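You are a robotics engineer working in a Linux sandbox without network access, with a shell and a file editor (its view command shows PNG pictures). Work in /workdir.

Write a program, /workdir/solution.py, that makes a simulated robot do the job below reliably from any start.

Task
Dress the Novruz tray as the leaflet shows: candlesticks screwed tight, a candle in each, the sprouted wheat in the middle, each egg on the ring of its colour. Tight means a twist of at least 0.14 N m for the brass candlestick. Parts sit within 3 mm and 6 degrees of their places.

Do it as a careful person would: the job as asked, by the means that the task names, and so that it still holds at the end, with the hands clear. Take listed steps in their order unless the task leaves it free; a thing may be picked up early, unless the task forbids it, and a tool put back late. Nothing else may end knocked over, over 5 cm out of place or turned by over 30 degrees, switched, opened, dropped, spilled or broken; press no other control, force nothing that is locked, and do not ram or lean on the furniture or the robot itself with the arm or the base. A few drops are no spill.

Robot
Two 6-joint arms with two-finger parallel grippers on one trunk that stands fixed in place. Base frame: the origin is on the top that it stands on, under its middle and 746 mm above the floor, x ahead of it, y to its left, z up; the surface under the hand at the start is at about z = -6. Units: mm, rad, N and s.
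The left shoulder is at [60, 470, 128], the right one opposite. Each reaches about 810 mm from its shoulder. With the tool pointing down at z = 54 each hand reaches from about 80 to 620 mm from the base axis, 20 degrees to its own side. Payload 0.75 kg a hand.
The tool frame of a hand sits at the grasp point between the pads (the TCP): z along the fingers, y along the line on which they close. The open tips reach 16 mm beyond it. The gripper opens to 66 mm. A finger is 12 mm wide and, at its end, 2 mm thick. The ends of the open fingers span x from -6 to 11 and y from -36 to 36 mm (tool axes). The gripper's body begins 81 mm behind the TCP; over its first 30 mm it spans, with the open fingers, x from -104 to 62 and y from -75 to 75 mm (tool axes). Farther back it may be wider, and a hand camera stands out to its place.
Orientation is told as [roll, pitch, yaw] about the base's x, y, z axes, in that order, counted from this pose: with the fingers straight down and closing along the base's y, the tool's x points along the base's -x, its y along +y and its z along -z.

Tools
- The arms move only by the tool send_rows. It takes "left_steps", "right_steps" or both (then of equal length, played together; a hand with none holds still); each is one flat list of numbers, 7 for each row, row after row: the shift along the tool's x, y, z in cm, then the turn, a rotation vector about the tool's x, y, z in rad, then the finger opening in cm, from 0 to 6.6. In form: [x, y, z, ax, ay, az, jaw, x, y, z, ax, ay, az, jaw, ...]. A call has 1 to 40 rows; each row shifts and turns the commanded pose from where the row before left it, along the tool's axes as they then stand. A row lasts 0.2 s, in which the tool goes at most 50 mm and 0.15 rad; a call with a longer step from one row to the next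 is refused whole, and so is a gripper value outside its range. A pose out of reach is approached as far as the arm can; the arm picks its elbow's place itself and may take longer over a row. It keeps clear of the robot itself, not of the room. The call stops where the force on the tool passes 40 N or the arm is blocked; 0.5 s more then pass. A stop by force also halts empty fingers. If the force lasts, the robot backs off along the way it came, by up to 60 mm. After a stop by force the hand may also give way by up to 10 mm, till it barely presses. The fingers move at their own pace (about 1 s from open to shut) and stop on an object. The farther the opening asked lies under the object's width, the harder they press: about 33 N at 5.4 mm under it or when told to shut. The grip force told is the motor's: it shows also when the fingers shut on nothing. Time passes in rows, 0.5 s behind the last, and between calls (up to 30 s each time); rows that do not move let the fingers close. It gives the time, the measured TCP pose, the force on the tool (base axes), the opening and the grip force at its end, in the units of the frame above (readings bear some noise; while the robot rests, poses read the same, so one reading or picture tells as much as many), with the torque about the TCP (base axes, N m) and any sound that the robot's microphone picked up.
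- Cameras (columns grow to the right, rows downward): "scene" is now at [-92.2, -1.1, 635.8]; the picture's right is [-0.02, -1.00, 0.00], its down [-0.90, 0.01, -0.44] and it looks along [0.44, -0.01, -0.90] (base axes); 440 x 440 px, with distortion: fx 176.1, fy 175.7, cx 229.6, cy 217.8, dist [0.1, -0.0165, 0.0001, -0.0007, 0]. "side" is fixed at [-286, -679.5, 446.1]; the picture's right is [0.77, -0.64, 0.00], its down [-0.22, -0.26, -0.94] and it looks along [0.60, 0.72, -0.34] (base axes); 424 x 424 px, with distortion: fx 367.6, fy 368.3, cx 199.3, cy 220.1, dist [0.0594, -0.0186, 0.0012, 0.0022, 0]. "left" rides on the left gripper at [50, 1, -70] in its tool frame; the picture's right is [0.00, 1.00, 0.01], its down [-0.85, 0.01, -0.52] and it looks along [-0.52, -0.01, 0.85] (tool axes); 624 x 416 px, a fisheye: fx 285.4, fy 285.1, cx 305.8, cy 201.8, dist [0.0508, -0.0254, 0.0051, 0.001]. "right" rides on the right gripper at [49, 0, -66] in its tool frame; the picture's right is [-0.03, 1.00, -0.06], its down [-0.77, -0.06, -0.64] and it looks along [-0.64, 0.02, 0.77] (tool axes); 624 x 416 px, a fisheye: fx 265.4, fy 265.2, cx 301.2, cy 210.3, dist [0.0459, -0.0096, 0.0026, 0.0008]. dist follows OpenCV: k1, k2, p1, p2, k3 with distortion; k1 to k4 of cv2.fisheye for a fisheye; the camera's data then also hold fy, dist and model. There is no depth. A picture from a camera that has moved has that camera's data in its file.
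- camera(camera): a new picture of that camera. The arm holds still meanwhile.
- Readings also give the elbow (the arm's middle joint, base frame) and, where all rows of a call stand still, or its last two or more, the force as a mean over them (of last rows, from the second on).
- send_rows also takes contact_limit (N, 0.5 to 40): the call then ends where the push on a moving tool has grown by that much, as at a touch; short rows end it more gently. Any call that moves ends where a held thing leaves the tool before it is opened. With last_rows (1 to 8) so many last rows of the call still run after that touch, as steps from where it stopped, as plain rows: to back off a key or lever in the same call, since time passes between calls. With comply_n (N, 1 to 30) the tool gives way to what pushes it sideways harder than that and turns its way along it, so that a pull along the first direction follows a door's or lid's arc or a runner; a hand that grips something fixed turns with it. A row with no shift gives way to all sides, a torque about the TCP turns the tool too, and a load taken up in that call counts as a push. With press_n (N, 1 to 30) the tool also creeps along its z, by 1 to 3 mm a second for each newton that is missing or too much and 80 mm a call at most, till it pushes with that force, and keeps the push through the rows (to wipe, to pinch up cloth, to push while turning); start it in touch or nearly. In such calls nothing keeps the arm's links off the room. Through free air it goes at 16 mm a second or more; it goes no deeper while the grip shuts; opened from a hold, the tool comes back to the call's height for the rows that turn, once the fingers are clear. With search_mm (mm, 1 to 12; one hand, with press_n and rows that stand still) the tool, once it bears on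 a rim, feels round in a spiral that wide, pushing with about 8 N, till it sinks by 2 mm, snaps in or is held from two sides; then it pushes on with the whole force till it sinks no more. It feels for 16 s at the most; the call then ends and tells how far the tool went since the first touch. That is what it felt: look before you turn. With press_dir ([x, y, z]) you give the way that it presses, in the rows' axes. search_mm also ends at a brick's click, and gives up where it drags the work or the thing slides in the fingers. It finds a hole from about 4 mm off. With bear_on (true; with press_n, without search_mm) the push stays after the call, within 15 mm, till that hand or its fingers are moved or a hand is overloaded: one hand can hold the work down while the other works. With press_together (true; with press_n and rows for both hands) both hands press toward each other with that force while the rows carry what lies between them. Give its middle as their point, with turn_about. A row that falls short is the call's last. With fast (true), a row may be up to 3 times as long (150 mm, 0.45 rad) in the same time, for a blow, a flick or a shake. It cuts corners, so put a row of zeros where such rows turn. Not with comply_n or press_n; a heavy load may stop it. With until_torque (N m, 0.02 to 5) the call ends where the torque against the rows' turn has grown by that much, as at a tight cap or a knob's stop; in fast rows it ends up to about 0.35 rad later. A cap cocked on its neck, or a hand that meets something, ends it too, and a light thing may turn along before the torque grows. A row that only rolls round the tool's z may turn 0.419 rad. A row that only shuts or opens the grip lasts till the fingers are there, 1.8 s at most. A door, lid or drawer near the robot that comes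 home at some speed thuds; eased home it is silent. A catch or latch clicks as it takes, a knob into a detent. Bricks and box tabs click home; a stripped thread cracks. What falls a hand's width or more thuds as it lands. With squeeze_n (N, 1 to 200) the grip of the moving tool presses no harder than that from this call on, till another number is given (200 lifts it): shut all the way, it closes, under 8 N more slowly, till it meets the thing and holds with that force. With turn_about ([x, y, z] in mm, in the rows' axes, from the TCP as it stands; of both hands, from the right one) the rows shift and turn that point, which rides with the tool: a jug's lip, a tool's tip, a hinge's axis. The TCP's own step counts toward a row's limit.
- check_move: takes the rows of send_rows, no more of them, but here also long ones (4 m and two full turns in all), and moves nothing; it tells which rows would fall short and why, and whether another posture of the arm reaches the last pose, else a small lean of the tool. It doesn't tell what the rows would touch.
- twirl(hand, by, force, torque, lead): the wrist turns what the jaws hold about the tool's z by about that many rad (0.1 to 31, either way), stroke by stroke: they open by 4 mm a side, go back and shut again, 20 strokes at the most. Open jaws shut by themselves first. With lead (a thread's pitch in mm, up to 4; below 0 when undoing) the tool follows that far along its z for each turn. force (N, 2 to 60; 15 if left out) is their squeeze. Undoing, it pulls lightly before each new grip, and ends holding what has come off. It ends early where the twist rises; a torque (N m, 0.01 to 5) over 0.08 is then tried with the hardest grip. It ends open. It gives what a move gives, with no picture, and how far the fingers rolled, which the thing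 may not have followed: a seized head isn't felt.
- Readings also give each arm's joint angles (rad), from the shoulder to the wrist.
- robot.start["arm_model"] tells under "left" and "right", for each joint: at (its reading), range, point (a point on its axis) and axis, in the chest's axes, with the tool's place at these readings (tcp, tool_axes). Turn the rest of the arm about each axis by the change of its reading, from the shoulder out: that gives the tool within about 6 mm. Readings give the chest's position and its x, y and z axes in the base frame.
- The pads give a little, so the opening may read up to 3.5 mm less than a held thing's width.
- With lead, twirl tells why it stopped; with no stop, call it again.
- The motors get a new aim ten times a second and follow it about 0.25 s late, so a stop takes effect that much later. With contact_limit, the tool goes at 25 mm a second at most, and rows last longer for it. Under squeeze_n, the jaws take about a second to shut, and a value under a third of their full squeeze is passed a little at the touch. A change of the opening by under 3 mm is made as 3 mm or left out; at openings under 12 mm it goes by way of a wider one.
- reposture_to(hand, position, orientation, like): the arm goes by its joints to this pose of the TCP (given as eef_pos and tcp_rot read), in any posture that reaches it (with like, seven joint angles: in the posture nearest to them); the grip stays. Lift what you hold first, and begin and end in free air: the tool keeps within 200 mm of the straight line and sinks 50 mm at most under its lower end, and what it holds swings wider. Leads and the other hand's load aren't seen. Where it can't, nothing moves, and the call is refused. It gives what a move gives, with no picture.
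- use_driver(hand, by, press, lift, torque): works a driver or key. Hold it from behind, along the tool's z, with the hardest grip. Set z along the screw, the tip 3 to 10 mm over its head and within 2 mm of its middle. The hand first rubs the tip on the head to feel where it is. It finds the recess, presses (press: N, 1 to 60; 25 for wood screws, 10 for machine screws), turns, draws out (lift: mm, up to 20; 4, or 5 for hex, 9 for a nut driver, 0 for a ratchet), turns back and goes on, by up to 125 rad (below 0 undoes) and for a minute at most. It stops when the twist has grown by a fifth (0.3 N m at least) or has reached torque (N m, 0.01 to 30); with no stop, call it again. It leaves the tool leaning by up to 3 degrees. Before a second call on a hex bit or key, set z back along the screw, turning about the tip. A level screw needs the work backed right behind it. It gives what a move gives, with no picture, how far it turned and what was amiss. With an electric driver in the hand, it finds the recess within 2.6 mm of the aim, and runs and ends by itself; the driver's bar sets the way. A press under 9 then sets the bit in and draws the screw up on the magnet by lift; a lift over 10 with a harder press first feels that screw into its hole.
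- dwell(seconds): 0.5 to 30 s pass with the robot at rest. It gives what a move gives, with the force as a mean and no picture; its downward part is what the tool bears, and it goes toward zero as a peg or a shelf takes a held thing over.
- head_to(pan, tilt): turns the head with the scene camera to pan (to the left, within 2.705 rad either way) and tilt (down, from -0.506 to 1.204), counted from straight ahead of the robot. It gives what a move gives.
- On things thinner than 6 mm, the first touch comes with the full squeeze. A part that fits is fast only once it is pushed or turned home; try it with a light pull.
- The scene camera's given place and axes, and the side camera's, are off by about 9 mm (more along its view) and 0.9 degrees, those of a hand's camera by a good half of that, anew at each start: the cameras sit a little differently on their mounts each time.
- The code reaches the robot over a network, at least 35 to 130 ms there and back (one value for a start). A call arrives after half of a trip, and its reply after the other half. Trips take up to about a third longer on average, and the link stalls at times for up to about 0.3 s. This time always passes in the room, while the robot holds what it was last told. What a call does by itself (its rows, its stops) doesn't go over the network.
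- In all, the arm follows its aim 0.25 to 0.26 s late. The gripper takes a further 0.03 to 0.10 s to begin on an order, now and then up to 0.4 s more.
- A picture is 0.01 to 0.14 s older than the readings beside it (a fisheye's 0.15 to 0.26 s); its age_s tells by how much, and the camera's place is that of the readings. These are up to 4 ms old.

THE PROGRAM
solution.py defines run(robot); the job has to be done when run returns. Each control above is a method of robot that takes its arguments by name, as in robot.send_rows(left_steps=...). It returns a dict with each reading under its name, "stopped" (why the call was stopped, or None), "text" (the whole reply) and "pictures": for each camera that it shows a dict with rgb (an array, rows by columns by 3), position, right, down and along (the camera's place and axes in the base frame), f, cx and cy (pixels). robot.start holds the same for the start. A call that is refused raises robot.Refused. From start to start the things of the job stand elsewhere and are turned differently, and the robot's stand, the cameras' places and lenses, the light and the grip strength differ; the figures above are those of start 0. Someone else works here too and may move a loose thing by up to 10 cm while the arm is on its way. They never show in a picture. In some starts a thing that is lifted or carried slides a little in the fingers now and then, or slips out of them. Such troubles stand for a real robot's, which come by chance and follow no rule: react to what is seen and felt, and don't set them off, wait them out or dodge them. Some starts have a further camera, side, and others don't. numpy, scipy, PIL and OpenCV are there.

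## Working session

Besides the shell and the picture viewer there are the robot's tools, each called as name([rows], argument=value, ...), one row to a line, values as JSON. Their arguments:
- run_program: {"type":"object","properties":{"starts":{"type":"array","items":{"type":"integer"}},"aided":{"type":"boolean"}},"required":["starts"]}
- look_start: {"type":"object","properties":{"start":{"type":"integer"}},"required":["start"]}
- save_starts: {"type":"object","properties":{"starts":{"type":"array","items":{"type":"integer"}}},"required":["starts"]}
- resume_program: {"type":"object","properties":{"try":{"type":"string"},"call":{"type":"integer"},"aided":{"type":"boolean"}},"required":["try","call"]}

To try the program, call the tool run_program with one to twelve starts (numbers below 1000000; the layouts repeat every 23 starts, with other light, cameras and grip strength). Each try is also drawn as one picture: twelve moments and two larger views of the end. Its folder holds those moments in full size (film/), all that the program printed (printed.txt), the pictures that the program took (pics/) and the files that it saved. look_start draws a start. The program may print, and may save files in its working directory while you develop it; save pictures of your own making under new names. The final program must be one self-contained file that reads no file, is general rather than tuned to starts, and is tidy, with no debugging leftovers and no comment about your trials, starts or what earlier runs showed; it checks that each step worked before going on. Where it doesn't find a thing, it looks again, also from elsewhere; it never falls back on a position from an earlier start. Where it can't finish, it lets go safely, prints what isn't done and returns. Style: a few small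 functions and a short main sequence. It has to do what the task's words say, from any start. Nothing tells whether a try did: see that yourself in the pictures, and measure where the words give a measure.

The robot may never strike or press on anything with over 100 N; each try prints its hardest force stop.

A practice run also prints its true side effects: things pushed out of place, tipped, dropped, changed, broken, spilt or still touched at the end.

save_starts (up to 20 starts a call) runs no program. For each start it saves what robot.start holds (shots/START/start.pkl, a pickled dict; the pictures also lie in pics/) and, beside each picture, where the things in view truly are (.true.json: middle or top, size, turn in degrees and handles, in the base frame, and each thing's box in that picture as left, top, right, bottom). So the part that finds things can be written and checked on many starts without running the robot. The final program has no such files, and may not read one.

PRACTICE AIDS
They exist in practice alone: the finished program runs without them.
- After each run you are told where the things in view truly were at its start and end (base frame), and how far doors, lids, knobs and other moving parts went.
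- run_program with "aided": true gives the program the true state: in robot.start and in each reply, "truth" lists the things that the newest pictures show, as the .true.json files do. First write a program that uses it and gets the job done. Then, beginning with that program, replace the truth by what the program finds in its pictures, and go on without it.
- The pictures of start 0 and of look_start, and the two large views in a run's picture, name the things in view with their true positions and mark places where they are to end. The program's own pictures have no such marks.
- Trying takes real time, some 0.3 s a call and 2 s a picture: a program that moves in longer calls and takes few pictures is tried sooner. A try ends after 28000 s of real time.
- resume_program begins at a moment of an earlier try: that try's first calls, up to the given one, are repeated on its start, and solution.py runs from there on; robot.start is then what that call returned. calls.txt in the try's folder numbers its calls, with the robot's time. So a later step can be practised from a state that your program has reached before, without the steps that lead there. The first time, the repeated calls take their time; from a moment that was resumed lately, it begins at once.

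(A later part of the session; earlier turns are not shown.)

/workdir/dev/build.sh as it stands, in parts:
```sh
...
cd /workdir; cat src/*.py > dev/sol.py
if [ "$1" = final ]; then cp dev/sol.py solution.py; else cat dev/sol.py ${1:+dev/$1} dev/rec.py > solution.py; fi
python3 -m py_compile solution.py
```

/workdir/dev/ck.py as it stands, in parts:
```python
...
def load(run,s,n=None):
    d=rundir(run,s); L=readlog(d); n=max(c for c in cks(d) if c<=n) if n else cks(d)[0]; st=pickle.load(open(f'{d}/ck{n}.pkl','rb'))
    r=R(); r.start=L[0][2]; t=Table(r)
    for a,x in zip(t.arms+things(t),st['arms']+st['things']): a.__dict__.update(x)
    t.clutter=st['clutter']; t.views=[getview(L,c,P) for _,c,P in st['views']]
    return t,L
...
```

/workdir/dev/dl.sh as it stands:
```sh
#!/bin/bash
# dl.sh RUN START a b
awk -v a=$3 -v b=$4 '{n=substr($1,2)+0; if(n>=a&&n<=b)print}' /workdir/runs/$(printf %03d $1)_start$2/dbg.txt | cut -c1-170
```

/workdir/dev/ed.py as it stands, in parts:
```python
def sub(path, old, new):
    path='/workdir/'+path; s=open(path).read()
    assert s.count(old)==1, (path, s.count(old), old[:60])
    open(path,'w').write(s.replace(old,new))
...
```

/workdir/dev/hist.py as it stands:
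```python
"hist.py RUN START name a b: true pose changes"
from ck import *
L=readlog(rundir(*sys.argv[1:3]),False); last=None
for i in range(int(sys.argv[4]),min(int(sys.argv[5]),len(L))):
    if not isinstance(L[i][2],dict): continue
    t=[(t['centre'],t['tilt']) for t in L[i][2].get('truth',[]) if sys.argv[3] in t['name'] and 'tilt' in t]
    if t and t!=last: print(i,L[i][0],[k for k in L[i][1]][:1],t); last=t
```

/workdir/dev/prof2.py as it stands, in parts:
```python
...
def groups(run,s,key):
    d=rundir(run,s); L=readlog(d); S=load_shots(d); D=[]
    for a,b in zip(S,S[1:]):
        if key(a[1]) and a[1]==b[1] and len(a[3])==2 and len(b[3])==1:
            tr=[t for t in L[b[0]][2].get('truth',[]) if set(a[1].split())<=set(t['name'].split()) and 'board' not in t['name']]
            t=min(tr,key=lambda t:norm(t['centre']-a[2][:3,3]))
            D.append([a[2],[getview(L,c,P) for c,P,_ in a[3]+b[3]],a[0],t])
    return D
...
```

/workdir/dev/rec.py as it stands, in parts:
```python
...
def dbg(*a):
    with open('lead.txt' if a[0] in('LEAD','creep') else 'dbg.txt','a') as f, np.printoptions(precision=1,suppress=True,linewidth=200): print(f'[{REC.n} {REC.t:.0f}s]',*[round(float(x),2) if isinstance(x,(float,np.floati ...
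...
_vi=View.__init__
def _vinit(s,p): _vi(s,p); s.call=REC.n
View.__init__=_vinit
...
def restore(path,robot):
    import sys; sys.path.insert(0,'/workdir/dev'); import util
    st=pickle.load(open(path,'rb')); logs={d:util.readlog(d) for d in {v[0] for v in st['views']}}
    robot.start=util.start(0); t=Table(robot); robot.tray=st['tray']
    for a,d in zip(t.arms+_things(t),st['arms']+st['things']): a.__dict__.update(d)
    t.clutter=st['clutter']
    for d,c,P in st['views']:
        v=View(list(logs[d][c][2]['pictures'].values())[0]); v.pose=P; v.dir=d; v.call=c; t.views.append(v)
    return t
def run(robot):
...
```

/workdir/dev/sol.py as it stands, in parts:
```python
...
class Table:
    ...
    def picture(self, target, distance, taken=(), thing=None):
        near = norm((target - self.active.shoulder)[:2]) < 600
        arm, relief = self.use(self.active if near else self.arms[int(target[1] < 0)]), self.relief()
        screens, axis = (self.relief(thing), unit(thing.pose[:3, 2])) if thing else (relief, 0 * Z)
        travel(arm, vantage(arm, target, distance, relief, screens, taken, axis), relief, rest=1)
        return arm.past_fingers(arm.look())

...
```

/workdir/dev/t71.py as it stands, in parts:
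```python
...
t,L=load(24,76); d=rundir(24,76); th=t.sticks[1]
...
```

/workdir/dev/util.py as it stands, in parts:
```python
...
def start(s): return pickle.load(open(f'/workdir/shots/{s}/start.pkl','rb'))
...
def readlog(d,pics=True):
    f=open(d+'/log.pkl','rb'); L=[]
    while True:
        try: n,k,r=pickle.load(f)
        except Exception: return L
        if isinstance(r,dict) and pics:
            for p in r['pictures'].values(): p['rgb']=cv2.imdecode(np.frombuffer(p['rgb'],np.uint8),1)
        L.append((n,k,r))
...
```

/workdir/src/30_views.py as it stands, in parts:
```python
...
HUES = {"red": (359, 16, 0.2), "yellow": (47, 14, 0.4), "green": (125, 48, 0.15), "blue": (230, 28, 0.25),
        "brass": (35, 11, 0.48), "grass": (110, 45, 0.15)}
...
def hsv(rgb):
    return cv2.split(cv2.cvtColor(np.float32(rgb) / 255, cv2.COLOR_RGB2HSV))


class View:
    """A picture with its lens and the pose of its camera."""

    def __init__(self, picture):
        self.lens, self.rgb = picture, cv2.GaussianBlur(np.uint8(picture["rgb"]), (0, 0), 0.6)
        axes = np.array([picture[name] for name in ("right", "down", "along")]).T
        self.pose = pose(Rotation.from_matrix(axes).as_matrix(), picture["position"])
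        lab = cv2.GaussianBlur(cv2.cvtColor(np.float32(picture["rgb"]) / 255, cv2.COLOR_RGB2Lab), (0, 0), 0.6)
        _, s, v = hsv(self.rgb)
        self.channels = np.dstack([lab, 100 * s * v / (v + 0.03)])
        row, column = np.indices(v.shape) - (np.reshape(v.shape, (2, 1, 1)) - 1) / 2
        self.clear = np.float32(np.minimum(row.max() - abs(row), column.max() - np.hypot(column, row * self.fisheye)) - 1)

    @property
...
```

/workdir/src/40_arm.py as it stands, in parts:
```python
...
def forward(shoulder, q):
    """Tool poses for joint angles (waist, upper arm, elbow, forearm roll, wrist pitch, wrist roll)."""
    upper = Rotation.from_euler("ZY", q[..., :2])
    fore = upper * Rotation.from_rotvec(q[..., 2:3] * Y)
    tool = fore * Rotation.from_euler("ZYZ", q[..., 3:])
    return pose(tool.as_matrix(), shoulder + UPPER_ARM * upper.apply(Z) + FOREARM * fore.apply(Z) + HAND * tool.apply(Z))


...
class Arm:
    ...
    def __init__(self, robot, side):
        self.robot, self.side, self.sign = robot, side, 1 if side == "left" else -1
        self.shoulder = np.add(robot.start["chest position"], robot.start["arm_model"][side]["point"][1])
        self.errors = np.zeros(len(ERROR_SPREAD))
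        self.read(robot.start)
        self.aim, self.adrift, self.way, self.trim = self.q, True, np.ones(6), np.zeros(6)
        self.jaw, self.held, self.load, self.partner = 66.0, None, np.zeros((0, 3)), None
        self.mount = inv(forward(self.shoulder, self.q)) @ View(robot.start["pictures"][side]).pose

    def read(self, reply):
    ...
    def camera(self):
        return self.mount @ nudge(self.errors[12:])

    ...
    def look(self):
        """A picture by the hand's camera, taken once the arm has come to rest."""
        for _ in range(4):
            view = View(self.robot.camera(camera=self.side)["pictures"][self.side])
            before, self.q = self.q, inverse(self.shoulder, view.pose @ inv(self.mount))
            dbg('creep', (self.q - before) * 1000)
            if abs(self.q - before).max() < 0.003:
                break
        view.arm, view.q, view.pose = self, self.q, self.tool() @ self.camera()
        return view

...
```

```bash
cd /workdir/dev; cat t71.py; echo ------; cat t72.py; echo ------; cat shots.py; echo -----; cat util.py; echo -----; cat ed.py; echo ----; cat t60.py; echo ----; cat t63.py; echo ---; cat t69.py; ls ../runs | tr '\n' ' '; df -h /workdir | tail -1
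```

```text
from ck import *
np.set_printoptions(precision=2,suppress=True,linewidth=200)
t,L=load(24,76); d=rundir(24,76); th=t.sticks[1]
n,name,T,vs=[s for s in load_shots(d) if s[0]==96][0]; V=[getview(L,c,P).without([apply(tool,f) for f in finger_points(66)]) for c,P,tool in vs]
sc=size(T); F=[]
for h in around(16):
    for dx,dy in grid([-6,6],[-6,6]):
        T,s=fit(STICK,pose(sc*rot(h*Z)@rot(1.41*Y),[156+dx,-252+dy,15]),V,(11,8,6,4,3,2),LOOSE); F.append((s,T))
F.sort(key=FIRST,reverse=True)
for s,T in F[:3]: print(T[:3,3],unit(T[:3,2]),round(s,2),tinted(STICK,'brass',T,V),rate(t,th,T,s,V))
T=F[0][1]
for v in V:
    h,s,vv=hsv(sample(v.rgb,v.project(apply(T,0.7*STICK.coloured[::7]))[None])); print(np.percentile(h,[10,50,90]),np.percentile(s,[10,50,90]))
found=spot(STICK,'brass',V,t.floor(153,-251),(150,150),around(24),2.0)
print([(k,U[:3,3],unit(U[:3,2])) for k,U in enumerate(found) if apart(U,T)<30][:8])
print([(U[:3,3],unit(U[:3,2]),r) for U,r in candidates(t,th,V,t.floor(153,-251),(150,150),3)])
print([x for x in L[96][2]['truth'] if 'stick' in x['name']])
------
"colours of things off the tray, raw and white-balanced"
from ck import *
np.set_printoptions(precision=2,suppress=True,linewidth=200)
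dec=lambda p:cv2.imdecode(np.frombuffer(p['rgb'],np.uint8),1)
def white(ims):
    rgb=np.vstack([i[:200,150:470] for i in ims]); _,s,v=hsv(rgb); w=np.median(rgb[(s<.3)&(v>.3)],0); return w.mean()/w
R={}
for d in sorted(glob.glob('../runs/01[89]_*')+glob.glob('../runs/02[0124]_*')):
    if not cks(d) or not os.path.exists(d+'/shots.pkl'): continue
    L=readlog(d,False); good={int(l[1:].split()[0]) for l in open(d+'/dbg.txt') if '] inspect' in l and '<err' in l and max(abs(float(x)) for x in l.split('<err')[1].split()[:3])<9}
    st=pickle.load(open(f'{d}/ck{cks(d)[0]}.pkl','rb')); tray=st['things'][0]['pose']
    W={s:white([dec(l[2]['pictures'][s]) for l in L[1:70] if l[0]=='camera' and l[1]['camera']==s]) for s in('left','right')}
    for n,name,T,vs in load_shots(d):
        if n in good and len(vs)==2 and name!='tray' and apart(T,tray)>160:
            side=L[n][1]['camera']; key=(name,d[-11:],side[0],int(T[0,3]/50),int(T[1,3]/50))
            for c,P,tool in vs:
                p=list(L[c][2]['pictures'].values())[0]; v=View(dict(p,rgb=dec(p))); v.pose=P; m=model_of(name)
                R.setdefault(key,[W[side]]).append(sample(v.rgb,v.project(apply(T,0.7*m.coloured[::7]))[None]))
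pickle.dump(R,open('/tmp/hues.pkl','wb'))
for name in sorted({k[0] for k in R}):
    col={'candlestick':'brass','candle':'red','sprouted wheat':'grass'}.get(name,name.split()[0])
    for wb in(0,1):
        A=[]
        for k,v in R.items():
            if k[0]==name: h,s,_=hsv(np.hstack(v[1:])*v[0]**wb); A.append([np.median((h-HUES[col][0]+540)%360-180)+HUES[col][0],np.median(s)])
        A=np.array(A); print(name,wb,len(A),HUES[col],*[np.percentile(a,[0,5,50,95,100]) for a in A.T],A.std(0))
------
"usage: shots.py RUN START a b [name]  -> v/a.png with the fits of these calls"
import sys; from t4 import *
def load_shots(d):
    f=open(d+'/shots.pkl','rb'); S=[]
    while True:
        try: S.append(pickle.load(f))
        except Exception: return S
def model_of(name): return TRAY if name=='tray' else STICK if 'stick' in name else EGG if 'egg' in name else POT if 'wheat' in name else CANDLE
def getview(L,c,P):
    v=View(list(L[c][2]['pictures'].values())[0]); v.pose=P; v.call=c; return v
if __name__=='__main__':
    d=rundir(*sys.argv[1:3]); L=readlog(d); a,b=int(sys.argv[3]),int(sys.argv[4]); ims=[]
    for n,name,T,vs in load_shots(d):
        if a<=n<=b and (len(sys.argv)<6 or sys.argv[5] in name):
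            for c,P,tool in vs:
                v=getview(L,c,P); m=model_of(name)
                im=show(m,T,v,300); cv2.putText(im,f'{c} {name}',(2,12),0,.45,(255,255,255)); ims.append(im)
                if os.environ.get('RAW'): ims.append(overlay(v,[],size=300,pad=8,box=v.project(apply(T,list(m.edges(apply(inv(T),P[:3,3])))[0]))))
    sheet(ims,4,'a.png')
-----
import json,glob,os,pickle,cv2,numpy as np
def loadpic(path):
    p=json.load(open(path[:-4]+'.json')); p['rgb']=cv2.imread(path)[...,::-1].copy(); p['path']=path
    for k in ['position','right','down','along','dist']: p[k]=np.array(p[k],float)
    return p
def start(s): return pickle.load(open(f'/workdir/shots/{s}/start.pkl','rb'))
def truth(s): return json.load(open(f'/workdir/shots/{s}/pics/000_scene.true.json'))['things']
def sheet(ims,cols,path,scale=1):
    h=max(i.shape[0] for i in ims); w=max(i.shape[1] for i in ims)
    ims=[cv2.copyMakeBorder(np.ascontiguousarray(i),0,h-i.shape[0],0,w-i.shape[1],0) for i in ims]
    ims+=[ims[0]*0]*(-len(ims)%cols)
    o=np.vstack([np.hstack(ims[i:i+cols]) for i in range(0,len(ims),cols)])
    if scale!=1: o=cv2.resize(o,None,fx=scale,fy=scale,interpolation=cv2.INTER_AREA if scale<1 else cv2.INTER_CUBIC)
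    cv2.imwrite('/workdir/v/'+path,o[...,::-1] if o.ndim==3 else o)
def rundir(t,s=None):
    return f'/workdir/runs/{int(t):03d}_start{s}'
def readlog(d,pics=True):
    f=open(d+'/log.pkl','rb'); L=[]
    while True:
        try: n,k,r=pickle.load(f)
        except Exception: return L
        if isinstance(r,dict) and pics:
            for p in r['pictures'].values(): p['rgb']=cv2.imdecode(np.frombuffer(p['rgb'],np.uint8),1)
        L.append((n,k,r))
def overlay(view,items,zoom=3,pad=25,box=None,size=None):
    "items: list of (uv array, colour)"
    allp=np.vstack([u for u,c in items]) if box is None else np.array(box)
    H,W=view.rgb.shape[:2]
    x0,y0=np.clip(allp.min(0)-pad,0,[W-20,H-20]).astype(int); x1,y1=np.clip(allp.max(0)+pad,[x0+10,y0+10],[W,H]).astype(int)
    if size: zoom=size/max(x1-x0,y1-y0)
    im=cv2.resize(view.lens['rgb'][y0:y1,x0:x1],None,fx=zoom,fy=zoom,interpolation=cv2.INTER_CUBIC)
    for uv,c in items:
        for u in uv: cv2.circle(im,tuple(np.round((((u-[x0,y0]+.5)*zoom)-.5)*16).astype(int).tolist()),12,c,-1,cv2.LINE_AA,4)
    return im
def views_of(t,s,View):
    out=pickle.load(open(rundir(t,s)+'/out.pkl','rb')); V=[]
    L=None
    for v in out['views']:
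        if v['pic']['rgb'] is None:
            L=L or readlog(rundir(t,s)); v['pic']=L[v['call']][2]['pictures'][v['side']]
        w=View(v['pic']); w.pose=v['pose']; w.d=v; w.tag=v['tag']; V.append(w)
    return out,V
-----
def sub(path, old, new):
    path='/workdir/'+path; s=open(path).read()
    assert s.count(old)==1, (path, s.count(old), old[:60])
    open(path,'w').write(s.replace(old,new))
def between(path, start, end, new):
    path='/workdir/'+path; s=open(path).read(); a=s.index(start); b=s.index(end,a) if end else len(s)
    open(path,'w').write(s[:a]+new+s[b:])
----
"collect egg inspections on the tray with true tilts"
from ck import *
import re
D=[]
for d in sorted(glob.glob('../runs/02[12]_*')):
    L=readlog(d,False); res={int(l[1:].split()[0]):l for l in open(d+'/dbg.txt') if 'RESULT' in l and 'egg' in l}
    C=cks(d)
    for n,name,T,vs in load_shots(d):
        if 'egg' in name and len(vs)==2 and n in res and name in res[n]:
            tr=[t['tilt'] for t in L[n][2]['truth'] if t['name']==name.replace(' ',' dyed ')]
            if not tr or tr[0]>14: continue
            st=pickle.load(open(f'{d}/ck{max(c for c in C if c<=n)}.pkl','rb'))
            others=[(x['name'],x['pose']) for x in st['things'][4:] if x['name']!=name and x['pose'] is not None]
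            D.append(dict(d=d[-11:],n=n,name=name,T=T,true=tr[0],others=others,vs=[(list(L[c][2]['pictures'].values())[0],P,tool) for c,P,tool in vs]))
pickle.dump(D,open('/tmp/eggs.pkl','wb')); print(len(D),np.bincount([x['true'] for x in D]))
----
from t61 import *
import inspect as I
src=I.getsource(sol.fit).replace('def fit(','def fit2(SL,').replace('0.12 if','SL if'); exec(src)
def tl(a): return np.degrees(angle(a,Z))
E=[]
for x in D:
    V=views(x); T=x['T']; S=[fit(EGG,T,[v],(5,4,3,2,2),LOOSE,150) for v in V]
    S2=[fit(EGG,fit(EGG,T,[v],(5,4),SNUG)[0],[v],(4,3,2,2),LOOSE,150) for v in V]
    E.append([tilt(T),tl(sum(s[0][:3,2] for s in S)),tl(sum(s[0][:3,2]*s[1]**3 for s in S)),tl(sum(s[0][:3,2] for s in S2))]+[tilt(fit2(sl,EGG,T,V,(5,4,3,2,2),LOOSE)[0]) for sl in(.3,1,3)])
report(E,['asis','mean','wmean','mean2','sl.3','sl1','sl3'])
for x,e in zip(D,E):
    if abs(e[5]-x['true'])>1.6 or x['true']>=4: print(x['d'],x['n'],x['name'],x['true'],np.round(e,1))
---
"picks next to clutter"
from ck import *
import re
np.set_printoptions(precision=0,suppress=True,linewidth=200)
ims=[]
for d in sorted(glob.glob('../runs/01[89]_*')+glob.glob('../runs/02[0124]_*')):
    if not cks(d) or not os.path.exists(d+'/shots.pkl'): continue
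    L=readlog(d,False); st=pickle.load(open(f'{d}/ck{cks(d)[0]}.pkl','rb')); C=st['clutter']; C=C[C[:,0]<505]
    H={int(l[1:].split()[0]) for l in open(d+'/dbg.txt') if '] hover' in l}
    for n,name,T,vs in load_shots(d):
        if n in H and len(vs)==1:
            dist=norm((C-T[:3,3])[:,:2]).min(initial=999)
            if dist<model_of(name).parts[0].top+8:
                c=[np.array(t['centre']) for l in L[n:n+25] for t in l[2]['truth'] if ('jeans' if T[1,3]>0 else 'shirt') in t['name']]
                print(d[-11:],n,name,T[:3,3],round(dist),c and c[-1]-c[0])
                im=cv2.imdecode(np.frombuffer(list(L[n][2]['pictures'].values())[0]['rgb'],np.uint8),1)[:300,130:490].copy(); cv2.putText(im,f'{d[-11:]} {n}',(2,12),0,.5,(255,0,0)); ims.append(im)
sheet(ims,5,'b.png')
003_start0 004_start0 004_start1 004_start2 004_start3 005_start0 005_start18 005_start22 005_start4 006_start4 007_start11 007_start15 008_start11 008_start15 008_start16 008_start18 008_start19 008_start4 008_start8 008_start9 010_start15 011_start15 011_start4 012_start0 012_start15 013_start15 014_start15 015_start15 016_start15 017_start15 018_start0 018_start15 018_start19 018_start22 018_start4 018_start9 019_start1 019_start11 019_start2 019_start3 019_start5 019_start6 019_start7 019_start8 020_start12 020_start13 020_start14 020_start16 020_start17 020_start18 020_start20 020_start21 021_start12 021_start13 021_start14 021_start16 021_start17 021_start18 021_start20 021_start21 022_start46 022_start50 022_start52 022_start54 022_start55 022_start65 022_start66 022_start68 023_start66 024_start70 024_start71 024_start72 024_start74 024_start76 024_start78 024_start80 024_start84 /dev/vda        252G   12G   70G  15% /
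```

```bash
cd /workdir; cp -r src src_024; cd dev; cat > e1.py <<'EOF'
from ed import *
sub('src/30_views.py','''class View:
    """A picture with its lens and the pose of its camera."""

    def __init__(self, picture):
        self.lens, self.rgb = picture, cv2.GaussianBlur(np.uint8(picture["rgb"]), (0, 0), 0.6)
''','''def white_balance(rgb):
    """Gains that take a camera's colour cast out of its picture of the grey table."""
    _, s, v = hsv(rgb)
    grey = np.median(rgb[(s < max(0.3, np.median(s))) & (v > 0.3)], 0)
    return np.nan_to_num(grey.mean() / grey, nan=1)


class View:
    """A picture with its lens and the pose of its camera."""

    def __init__(self, picture, gains=1.0):
        self.lens, self.rgb = picture, cv2.GaussianBlur(np.uint8(np.minimum(picture["rgb"] * gains, 255)), (0, 0), 0.6)
''')
sub('src/40_arm.py','''        self.mount = inv(forward(self.shoulder, self.q)) @ View(robot.start["pictures"][side]).pose
''','''        picture = robot.start["pictures"][side]
        self.mount, self.gains = inv(forward(self.shoulder, self.q)) @ View(picture).pose, white_balance(picture["rgb"])
''')
sub('src/40_arm.py','''["pictures"][self.side])
''','''["pictures"][self.side], self.gains)
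''')
sub('dev/rec.py','def _vinit(s,p): _vi(s,p); s.call=REC.n','def _vinit(s,*p): _vi(s,*p); s.call=REC.n')
sub('dev/rec.py',"v=View(list(logs[d][c][2]['pictures'].values())[0]); v.pose=P","v=View(list(logs[d][c][2]['pictures'].values())[0],t.arms[logs[d][c][1]['camera']=='right'].gains); v.pose=P")
sub('dev/rec.py',"    t.clutter=st['clutter']\n","    t.clutter=st['clutter']\n    for a,x in zip(t.arms,st['arms']):\n        if 'gains' not in x: a.gains=white_balance(list(logs.values())[0][0][2]['pictures'][a.side]['rgb'])\n")
sub('dev/shots.py',"v=View(list(L[c][2]['pictures'].values())[0]); v.pose=P","side=L[c][1]['camera']; v=View(L[c][2]['pictures'][side],white_balance(L[0][2]['pictures'][side]['rgb']) if side in L[0][2]['pictures'] else 1.); v.pose=P")
EOF
python3 e1.py; ./build.sh
cat > t73.py <<'EOF'
"colours of things, white-balanced from start picture"
from ck import *
np.set_printoptions(precision=2,suppress=True,linewidth=200)
dec=lambda p:cv2.imdecode(np.frombuffer(p['rgb'],np.uint8),1)
R=pickle.load(open('/tmp/hues.pkl','rb')); W={}
for d in {k[1] for k in R}:
    dd=glob.glob('../runs/*'+d.lstrip('/'))[0]; r=pickle.load(open(dd+'/log.pkl','rb'))[2]
    for s in('left','right'): W[d,s[0]]=white_balance(dec(r['pictures'][s]))
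print(np.percentile(list(W.values()),[0,50,100],axis=0))
print(np.percentile([W[k[1],k[2]]/v[0] for k,v in R.items()],[0,50,100],axis=0))
for name in sorted({k[0] for k in R}):
    col={'candlestick':'brass','candle':'red','sprouted wheat':'grass'}.get(name,name.split()[0])
    for wb in(0,1):
        A=[]
        for k,v in R.items():
            if k[0]==name: h,s,_=hsv(np.minimum(np.hstack(v[1:])*W[k[1],k[2]]**wb,255)); A.append([np.median((h-HUES[col][0]+540)%360-180)+HUES[col][0],np.median(s)])
        A=np.array(A); print(name,wb,len(A),HUES[col],*[np.percentile(a,[0,5,50,95,100]) for a in A.T],A.std(0))
EOF
python3 t73.py; python3 t71.py
```

```text
[[0.89 0.95 0.92]
 [1.02 1.01 0.98]
 [1.08 1.04 1.1 ]]
[[0.95 0.99 1.  ]
 [0.98 1.   1.02]
 [1.   1.03 1.05]]
blue egg 0 52 (230, 28, 0.25) [217.93 220.86 226.36 230.6  232.5 ] [0.59 0.64 0.7  0.76 0.77] [3.04 0.04]
blue egg 1 52 (230, 28, 0.25) [220.57 222.17 225.63 228.7  229.75] [0.62 0.63 0.7  0.74 0.78] [2.08 0.03]
candle 0 67 (359, 16, 0.2) [350.75 353.36 359.23 366.62 370.47] [0.68 0.71 0.77 0.86 0.9 ] [4.68 0.05]
candle 1 67 (359, 16, 0.2) [352.15 353.69 359.76 366.75 370.38] [0.69 0.72 0.77 0.86 0.9 ] [4.51 0.05]
candlestick 0 108 (35, 11, 0.48) [29.25 30.   34.92 40.73 45.71] [0.55 0.61 0.69 0.79 0.88] [3.34 0.06]
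candlestick 1 108 (35, 11, 0.48) [27.87 30.68 34.64 39.38 41.03] [0.57 0.62 0.7  0.79 0.88] [2.69 0.05]
green egg 0 60 (125, 48, 0.15) [116.44 122.85 133.29 140.02 141.33] [0.51 0.56 0.64 0.69 0.71] [5.53 0.04]
green egg 1 60 (125, 48, 0.15) [119.17 124.14 131.15 137.67 138.56] [0.53 0.57 0.64 0.69 0.7 ] [4.21 0.04]
red egg 0 45 (359, 16, 0.2) [349.17 352.16 359.34 365.85 366.72] [0.05 0.67 0.75 0.8  0.82] [4.35 0.11]
red egg 1 45 (359, 16, 0.2) [350.29 351.42 360.28 365.89 367.38] [0.12 0.69 0.76 0.8  0.83] [4.51 0.1 ]
sprouted wheat 0 48 (110, 45, 0.15) [ 56.98  94.64  99.87 105.84 109.57] [0.59 0.62 0.69 0.78 0.8 ] [7.   0.05]
sprouted wheat 1 48 (110, 45, 0.15) [ 64.86  93.03  98.95 103.47 108.07] [0.61 0.62 0.7  0.78 0.79] [5.97 0.05]
yellow egg 0 52 (47, 14, 0.4) [34.18 37.63 45.34 50.13 52.5 ] [0.73 0.76 0.83 0.89 0.92] [4.27 0.04]
yellow egg 1 52 (47, 14, 0.4) [35.7  38.79 43.84 48.22 48.58] [0.76 0.77 0.84 0.9  0.92] [2.83 0.04]
[ 153.85 -249.45   11.43] [0.99 0.08 0.14] 0.6 0.5546941137166215 0.6033402922755741
[ 153.88 -249.42   11.42] [0.99 0.08 0.14] 0.59 0.5558878895668053 0.592436974789916
[ 153.86 -249.22   11.36] [0.99 0.09 0.14] 0.59 0.5538884685504547 0.5895833333333333
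[39.13 41.9  44.24] [0.32 0.65 0.78]
[38.68 41.   44.85] [0.35 0.69 0.83]
[(8, array([ 153.  , -251.  ,   14.04]), array([ 0.99,  0.  , -0.1 ])), (18, array([ 155.  , -251.  ,   14.04]), array([0.99, 0.  , 0.16])), (35, array([ 155.  , -249.  ,   14.04]), array([0.91, 0.  , 0.42])), (37, array([ 153.  , -249.  ,   14.04]), array([ 0.96,  0.26, -0.1 ])), (40, array([ 155.  , -251.  ,   14.04]), array([0.95, 0.26, 0.16])), (42, array([ 155.  , -251.  ,   14.04]), array([0.88, 0.23, 0.42])), (52, array([ 169.  , -255.  ,   26.31]), array([ 0.,  0., -1.])), (57, array([ 153.  , -251.  ,   14.04]), array([-0.99,  0.  ,  0.16]))]
[(array([ 153.86, -249.44,   11.36]), array([0.99, 0.08, 0.14]), np.float64(0.6096033402922756)), (array([ 299.55, -195.34,   13.84]), array([-1.  ,  0.03,  0.08]), np.float64(0.27610759469190627)), (array([ 137.73, -252.95,   24.95]), array([-0., -0.,  1.]), np.float64(0.21312320834333112)), (array([ 243.09, -178.72,   30.37]), array([-0., -0.,  1.]), np.float64(0.2129032258064516)), (array([ 169.04, -250.51,   26.2 ]), array([-0., -0.,  1.]), np.float64(0.18029049048528434)), (array([ 247.6 , -166.76,   10.15]), array([ 0.51, -0.86, -0.04]), np.float64(0.1606352599408591))]
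[{'name': 'brass candlestick', 'centre': [156.0, -252.0, 17.0], 'size': [40.0, 40.0, 52.0], 'yaw': 103.0, 'tilt': 81, 'foot_top_z': [-15.0, 48.0]}, {'name': 'brass candlestick', 'centre': [272.0, -188.0, 25.0], 'size': [40.0, 40.0, 52.0], 'yaw': -113.0, 'tilt': 80, 'foot_top_z': [-7.0, 56.0]}]
```

```bash
cd /workdir/dev; ./dl.sh 24 72 520 600 | cut -c1-200 | head -50; cat multi.py; python3 hist.py 24 72 jeans 520 580 | head -30
```

```text
[521 1011s] travel 0.7
[524 1016s] inspect green egg [187.7 -44.   40.2] 1.69 0.85 <err 0.5 0.4 0.6 tilt 2>
[524 1016s] tray [-0.5 -0.4  0.5] 0.87
[524 1016s] RESULT green egg [ 0.1 -0.1  0.5] 2.27 <true -1.1 -0.7 -0.0 tilt 2>
[524 1016s] CK
[524 1016s] travel 0.0
[526 1022s] travel 0.3
[529 1025s] inspect red egg [369.4 408.9  20.1] 101.38 0.75 <err -3.0 1.3 -0.5 tilt 101>
[529 1025s] plan red egg left lean 99.0 pick 0.24 total 4.14 to [100.  240.   20.3] 100.0
[529 1025s] travel 1.3
[531 1033s] hover [0.  0.  0.3] 0.54 0.84 <err -2.9 1.3 -0.3 tilt 101>
[532 1035s] settle [2.5 0.4 0.2] [ 1.8  1.8 -3.2 -0.6 -6.5  6.1]
[533 1036s] settle [-0.4  0.3 -0.8] [ 2.7  0.2  3.4 -4.2 -3.4  6.8]
[534 1038s] settle [1.7 1.4 0.2] [ 3.7  1.4 -2.9  1.8 -2.7 -1.7]
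[535 1039s] settle [ 0.1 -0.2 -0.2] [ 1.2  0.5  0.5 -3.6 -1.5  2.1]
[536 1045s] grip 0 46.4
[538 1047s] held [ 0.2 -0.8 -0.3] 1.4 0.88 tilt 100.06 <err -3.0 1.0 -0.0 tilt 101>
[538 1047s] carry 0.12 [-1.4  0.1  2.1  0.1  1.1 -1.6]
[538 1047s] travel 0.84
[540 1050s] held [-0.5  0.1 -0.1] 1.04 0.85 tilt 100.16 <err -1.5 -0.2 0.1 tilt 100>
[540 1050s]   rel [ 3.8  0.8 24.4] <true 5.3 1.6 23.9 tilt 100>
[541 1052s] settle [ 2.   0.3 -0.4] [ 2.9 -2.8  5.2  8.3 -8.5  3.3]
[542 1053s] settle [-0.1  1.4 -1.2] [ 1.2 -0.3  5.5 -0.9 -3.9  2.5]
[543 1053s] held [-0.8  0.1 -0.1] 1.86 0.81 tilt 99.46 <err -2.0 -0.3 -0.2 tilt 100>
[543 1053s]   rel [0.3 1.4 8.8] <true 2.3 2.6 8.9 tilt 100>
[544 1055s] settle [ 1.5 -1.  -0.1] [ 4.5  1.6 -1.7  1.8 -3.5 10. ]
[545 1056s] settle [1.  0.1 0.5] [ 1.9 -4.3  2.4  3.5 -2.5  4.1]
[546 1057s] settle [-1.2 -0.   0.1] [ -7.3  -3.3   3.5   3.4  -4.6 -12.2]
[547 1059s] settle [-1.3  2.  -0.8] [-0.4  4.1 -0.4 -5.5  8.4 -4.6]
[548 1060s] settle [ 1.2 -0.2 -1. ] [ 1.6  4.4 -0.1  4.8 -4.1 -4.4]
[549 1061s] settle [-1.1 -0.4 -0.1] [-0.6  0.5 -0.9 -6.1  0.1  4. ]
[551 1064s]   last <true 2.3 -0.4 -0.1 tilt 100>
[553 1066s] grip 58.73 58.8
[554 1068s] CK
[554 1068s] travel 3.7
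[556 1071s] find_tray [-0.3 -0.2  0. ] [0.88, 0.88]
[556 1071s] travel 0.0
[558 1074s] travel 2.2
[560 1078s] inspect red egg [100.  232.2  19.6] 101.03 0.95 <err -1.9 -0.1 -1.0 tilt 101>
[560 1078s] plan red egg left lean -63.0 pick 0.11 total 1.77 to 0 0.0
[560 1078s] travel 4.66
[562 1087s] hover [ 0.3 -0.6  1.3] 0.41 0.8 <err -1.6 -0.7 0.3 tilt 101>
[563 1089s] settle [-0.1  0.4 -1.2] [ -3.6  -0.7   8.    7.9  -8.5 -10. ]
[564 1091s] settle [-0.3 -0.9 -0.2] [-0.9 -0.7  1.1  4.  -5.  -5.1]
[565 1092s] settle [-0.1  0.1  0.5] [ 1.  -3.4  0.3 -2.1 -0.2  2.9]
[566 1094s] grip 0 44.1
[568 1096s] held [-0.2  0.3 -0.8] 0.94 0.75 tilt 100.17 <err -1.1 -0.6 0.0 tilt 101>
[568 1096s] carry 1.64 [-0.6  0.6  1.7 -1.1  1.3  2.3]
[568 1096s] travel 4.54
[571 1102s] held [ 0.8 -0.2 -1.2] 0.86 0.57 tilt 1.56 <err 0.0 1.5 -0.4 tilt 1>
"usage: multi.py RUN:START:call ...  -> whole pictures with all fits of these calls"
import sys; from shots import *
ims=[]; cache={}
for spec in sys.argv[1:]:
    run,s,call=spec.split(':'); call=int(call); d=rundir(run,s)
    if d not in cache: cache={d:(readlog(d),load_shots(d))}
    L,S=cache[d]
    while L[call][0]!='camera': call-=1
    items=[]; v=getview(L,call,np.eye(4))
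    for n,name,T,vs in S:
        for c,P,tool in vs:
            if c==call and not os.environ.get('RAW'):
                v.pose=P; p,_,_=model_of(name).edges(apply(inv(T),P[:3,3])); uv=v.project(apply(T,p))[::int(os.environ.get('N',2))]
                items.append((uv,(0,255,255) if name=='tray' else (255,0,255)))
    im=overlay(v,items,zoom=1,pad=0,box=[(0,0),(624,416)]); cv2.putText(im,f'{s}:{call}',(2,14),0,.5,(255,255,255)); ims.append(im)
sheet(ims,3 if len(ims)>4 else 2,'a.png')
```

```bash
cd /workdir/dev; RAW=1 python3 multi.py 24:72:526 24:72:531 24:72:538 24:72:540; python3 t69.py
```

```text
/018_start0 432 green egg [375. 382.  16.] 32 [ 0. -2. -2.]
018_start22 268 sprouted wheat [ 302. -468.   19.] 37 [0. 1. 1.]
/019_start2 570 yellow egg [314. 370.  18.] 24 [ 0. -1. -1.]
/019_start3 512 red egg [368. 409.  19.] 25 [-1. -2. -2.]
/019_start5 412 sprouted wheat [ 411. -331.   51.] 60 [0. 0. 0.]
021_start14 676 blue egg [378. 345.  18.] 24 [-1. -1. -1.]
021_start21 354 green egg [338. 507.  20.] 25 [ 1. -1. -4.]
022_start46 354 green egg [375. 382.  14.] 25 [-1. -5. -3.]
022_start65 292 sprouted wheat [ 348. -386.   21.] 53 [0. 0. 0.]
022_start68 270 sprouted wheat [ 301. -468.   20.] 28 [0. 1. 0.]
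024_start71 588 yellow egg [312. 370.  15.] 23 [0. 0. 0.]
024_start72 531 red egg [369. 409.  20.] 24 [-108.  -88.  -14.]
024_start74 291 sprouted wheat [ 409. -331.   53.] 51 [0. 0. 0.]
024_start84 510 yellow egg [204. 389.  18.] 29 [0. 0. 0.]
```

View /workdir/v/a.png

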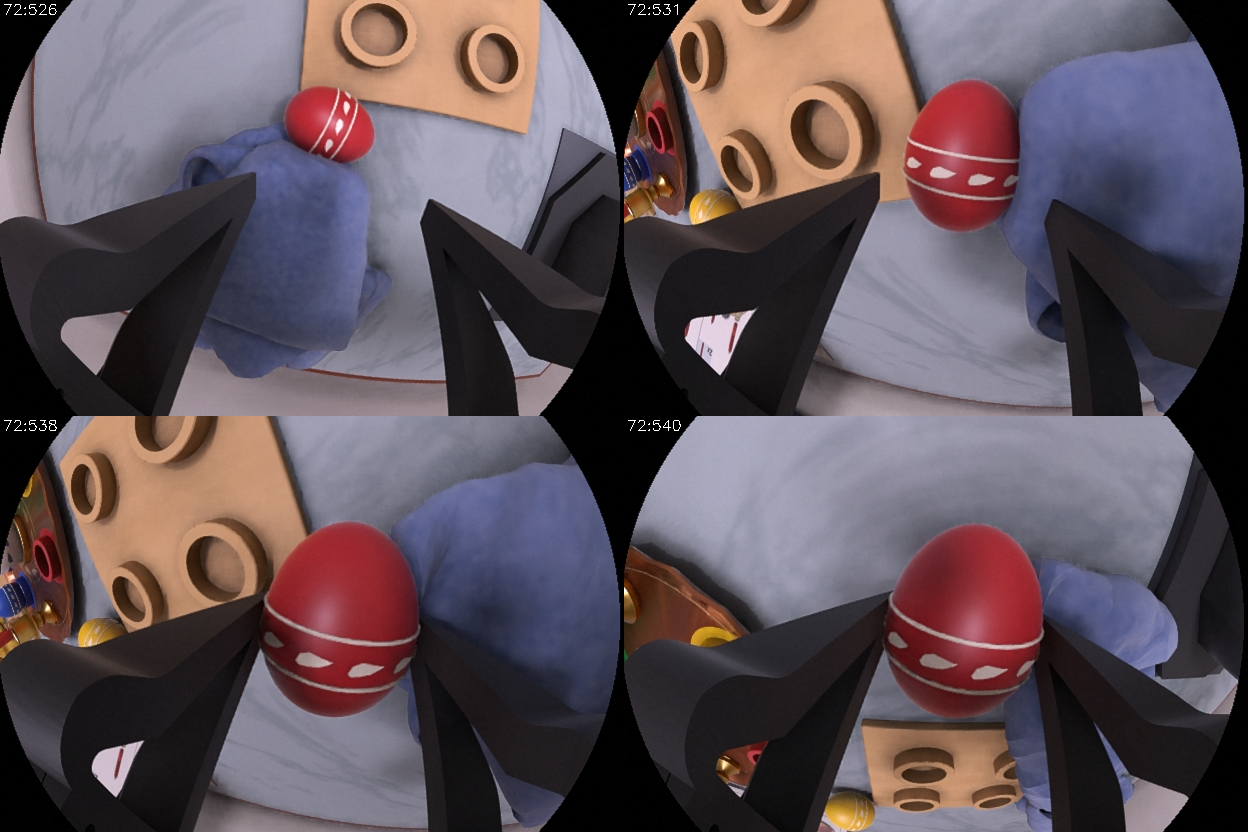

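View /workdir/v/b.png

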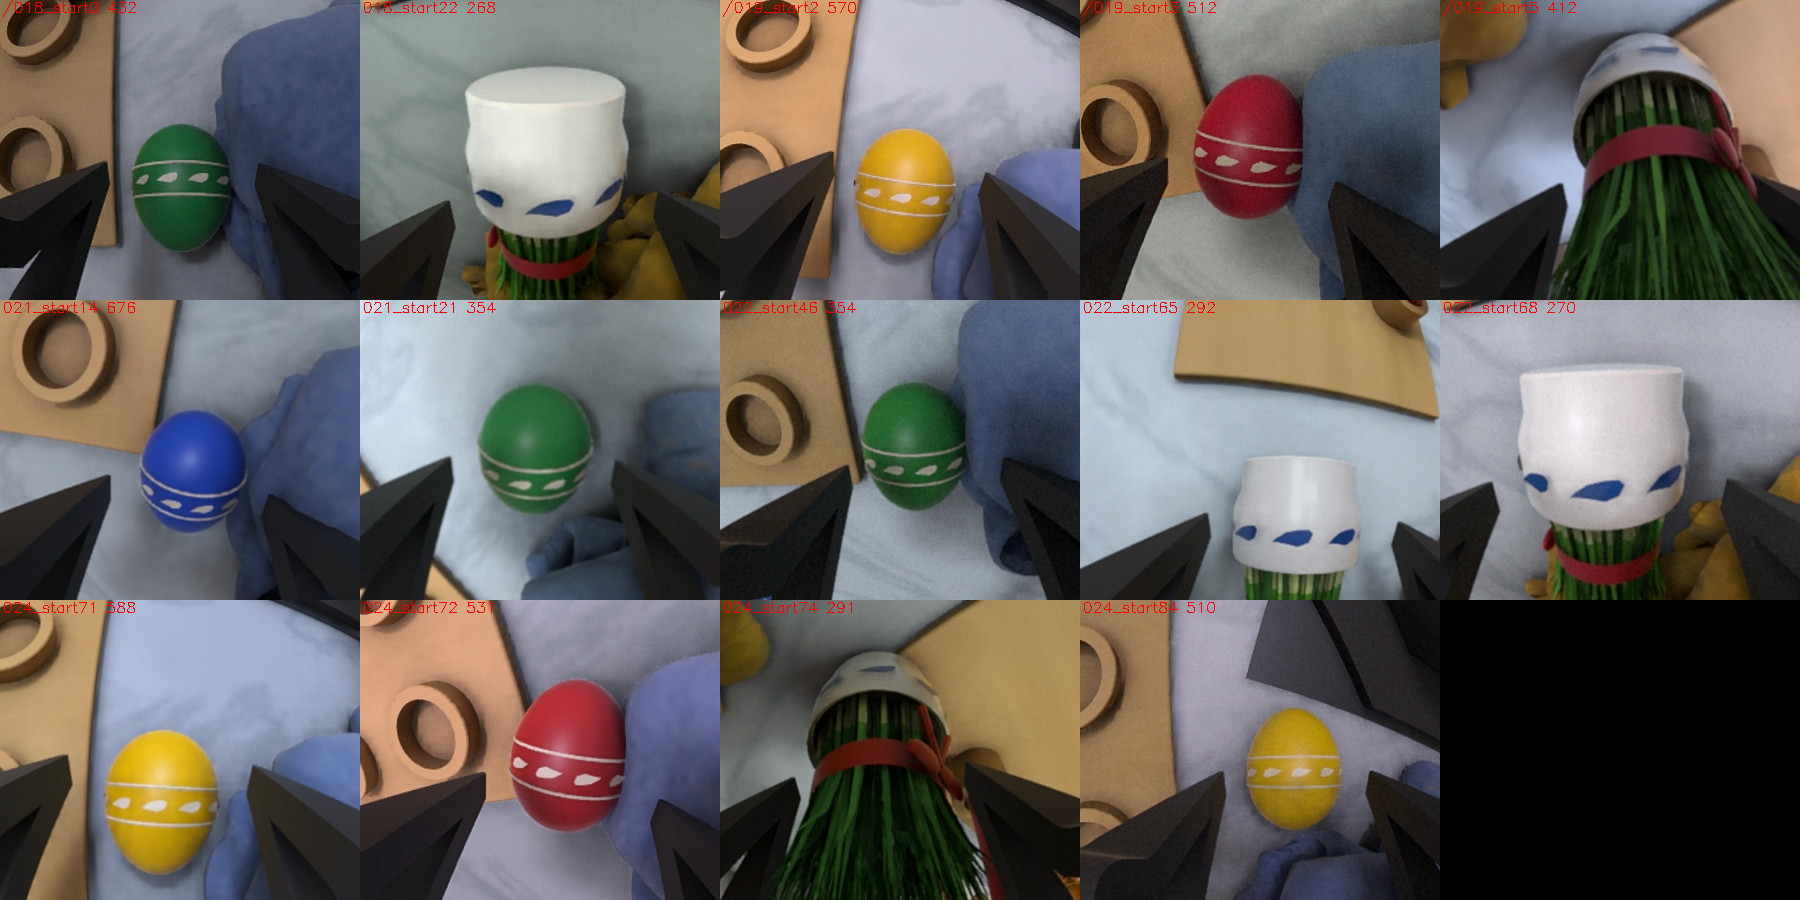

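```bash
cd /workdir/dev; cat > t74.py <<'EOF'
"finger gaps at picks"
import glob,re,numpy as np,collections,os
R=collections.defaultdict(list)
for d in sorted(glob.glob('../runs/01[89]_*')+glob.glob('../runs/02[0124]_*')):
    if not os.path.exists(d+'/dbg.txt'): continue
    sc=None; cur=None
    for l in open(d+'/dbg.txt'):
        m=re.search(r'calibrated \[.*?\] ([\d.]+)',l)
        if m: sc=float(m[1])/270
        m=re.search(r'\] plan (.*) (left|right) lean (\S+)',l)
        if m: cur=m.groups()
        m=re.search(r'\[(\d+) .*\] grip 0 ([\d.]+)',l)
        if m and cur and sc:
            kind=cur[0].split()[-1]; w={'egg':44,'candlestick':28,'wheat':56,'candle':19}[kind]
            R[kind].append((float(m[2])-w*sc,d[-11:],m[1],*cur)); cur=None
for k,v in R.items():
    a=np.array([x[0] for x in v]); print(k,len(a),np.percentile(a,[0,2,10,50,90,98,100]).round(1))
for x in sorted(R['egg'])[-14:]+sorted(R['egg'])[:6]: print(round(x[0],1),*x[1:])
for x in sorted(R['wheat'])[-5:]: print(round(x[0],1),*x[1:])
for x in R['egg']:
    if x[1].endswith(('t72','t46','_start3','_start0')) : print(round(x[0],1),*x[1:])
EOF
python3 t74.py
```

```text
candlestick 118 [-26.6  -0.8  -0.6  -0.1   0.4   2.9  10.7]
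wheat 47 [-5.1 -1.9 -1.4 -1.  -0.5 -0.4 -0.3]
egg 240 [-2.9 -2.8 -2.5 -2.3 -1.4 -1.1  2.1]
candle 78 [-0.9 -0.8 -0.6 -0.3 -0.2 -0.  10.1]
-1.3 024_start72 392 blue egg left 99.0
-1.3 /018_start0 478 yellow egg left -45.0
-1.3 024_start74 469 yellow egg right -27.0
-1.2 021_start12 636 green egg left -81.0
-1.2 021_start16 405 yellow egg left -36.0
-1.2 /019_start5 493 red egg left -63.0
-1.2 018_start19 353 yellow egg right -9.0
-1.2 024_start74 336 red egg left 99.0
-1.1 021_start13 424 green egg left -72.0
-1.1 021_start13 578 red egg left -45.0
-1.1 018_start22 626 red egg left -63.0
-0.4 021_start18 324 green egg left -45.0
-0.3 024_start72 536 red egg left 99.0
2.1 /018_start4 394 blue egg left 0.0
-2.9 022_start65 489 green egg left -9.0
-2.9 019_start11 563 blue egg left -54.0
-2.9 /018_start4 427 blue egg right -9.0
-2.8 019_start11 427 green egg left 126.0
-2.8 019_start11 454 green egg left -54.0
-2.8 019_start11 524 yellow egg left -63.0
-0.5 021_start14 315 sprouted wheat right -18.0
-0.5 021_start16 321 sprouted wheat right -18.0
-0.5 018_start22 299 sprouted wheat right -54.0
-0.4 022_start46 296 sprouted wheat right -18.0
-0.3 021_start12 404 sprouted wheat right -54.0
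-2.4 /018_start0 437 green egg left -54.0
-1.3 /018_start0 478 yellow egg left -45.0
-2.4 /018_start0 517 blue egg left -99.0
-2.4 /018_start0 552 blue egg left -54.0
-2.4 /018_start0 592 red egg left -45.0
-2.2 /019_start3 416 blue egg left -54.0
-2.5 /019_start3 452 green egg left -63.0
-2.5 /019_start3 480 green egg left -18.0
-2.2 /019_start3 517 red egg left 99.0
-2.2 /019_start3 547 red egg left -45.0
-2.5 /019_start3 605 yellow egg left -63.0
-1.5 022_start46 359 green egg left -90.0
-2.3 022_start46 397 green egg right -63.0
-1.4 022_start46 430 yellow egg left -45.0
-2.3 022_start46 476 blue egg left -99.0
-2.5 022_start46 510 blue egg left -63.0
-2.5 022_start46 551 red egg left -54.0
-1.3 024_start72 392 blue egg left 99.0
-2.6 024_start72 423 blue egg right -54.0
-2.6 024_start72 461 green egg left -63.0
-1.8 024_start72 493 green egg left -27.0
-0.3 024_start72 536 red egg left 99.0
-2.6 024_start72 566 red egg left -63.0
-2.6 024_start72 598 yellow egg left -63.0
```

```bash
cd /workdir/dev; cat >> t74.py <<'EOF'
print(np.histogram([x[0] for x in R['egg']],np.arange(-3,0,.1))[0])
from util import *
for d,ns in (('024_start72',(392,536,566)),('021_start18',(324,)),('022_start46',(359,430,397))):
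    L=readlog('../runs/'+d,False)
    for n in ns:
        side='left' if 'left_steps' in L[n][1] else 'right'
        print(d,n,[(l[2][side+'_finger_gap'],l[2][side+'_gripper_force']) for l in L[n:n+8] if side+'_finger_gap' in l[2]])
EOF
python3 t74.py | tail -9; ./dl.sh 21 18 316 330
```

```text
[ 1  2  4  5 23 35 49 21 14  8  4 13 10  8  6 20  4  5  5  0  0  0  0  0
  0  0  2  0  0]
024_start72 392 [(45.4, 11.3), (45.4, 12.2), (45.4, 11.6), (45.4, 11.7), (45.4, 11.9)]
024_start72 536 [(46.4, 10.3), (46.4, 12.8), (46.4, 12.3), (46.2, 11.7), (46.2, 11.4)]
024_start72 566 [(44.1, 11.6), (44.1, 11.8), (44.1, 12.2), (44.1, 12.2), (44.1, 11.8)]
021_start18 324 [(46.3, 12.6), (43.9, 12.6), (43.9, 12.3), (43.9, 12.2)]
022_start46 359 [(44.5, 10.4), (44.5, 10.6), (44.5, 10.7), (44.5, 10.8)]
022_start46 430 [(44.6, 10.4), (44.6, 10.3), (44.6, 9.9), (44.6, 9.9)]
022_start46 397 [(43.7, 11.0), (43.7, 10.8), (43.5, 10.6), (43.5, 10.8), (43.5, 10.9)]
[316 636s] inspect green egg [231.4 337.3  25.5] 77.77 0.94 <err 3.0 1.6 0.3 tilt 78>
[316 636s] plan green egg left lean -45.0 pick 2.05 total 2.48 to 0 0.0
[316 636s] travel 0.7
[319 641s] hover [0.6 0.4 0.7] 0.21 0.95 <err 3.6 2.1 1.0 tilt 78>
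[320 643s] settle [ 2.4 -0.6  0.7] [-1.  -3.7 -3.5  1.  -5.4 -7.4]
[321 644s] settle [-1.  -0.2 -0.1] [-1.7 -0.7  2.  -0.6  0.3  6.5]
[322 646s] settle [ 1.2  0.8 -0.2] [ 3.3  2.7 -3.3  2.5  1.1  3. ]
[323 647s] settle [0.8 0.1 0.3] [ 0.5  1.4 -3.3  1.6  2.3 -4.2]
[324 653s] grip 0 46.3
[326 655s] held [ 0.9  0.  -1.7] 1.38 0.82 tilt 76.67 <err 3.7 2.7 -0.1 tilt 78>
[326 655s] carry 0.43 [-0.8  1.   0.8 -0.7  1.6  1.9]
[326 655s] travel 1.0
[329 662s] held [-0.1  0.  -0.2] 0.99 0.77 tilt 1.79 <err -1.3 0.5 1.4 tilt 2>
[329 662s] tray [-1.1  0.9 -0.1] 0.81
[329 662s]   rel [ 2.8 -0.5 23. ] <true 2.2 -0.6 21.7 tilt 2>
[330 664s] settle [ 1.3  1.2 -2.3] [ 0.3  2.3 -0.7  8.6 -2.4 -5.9]
```

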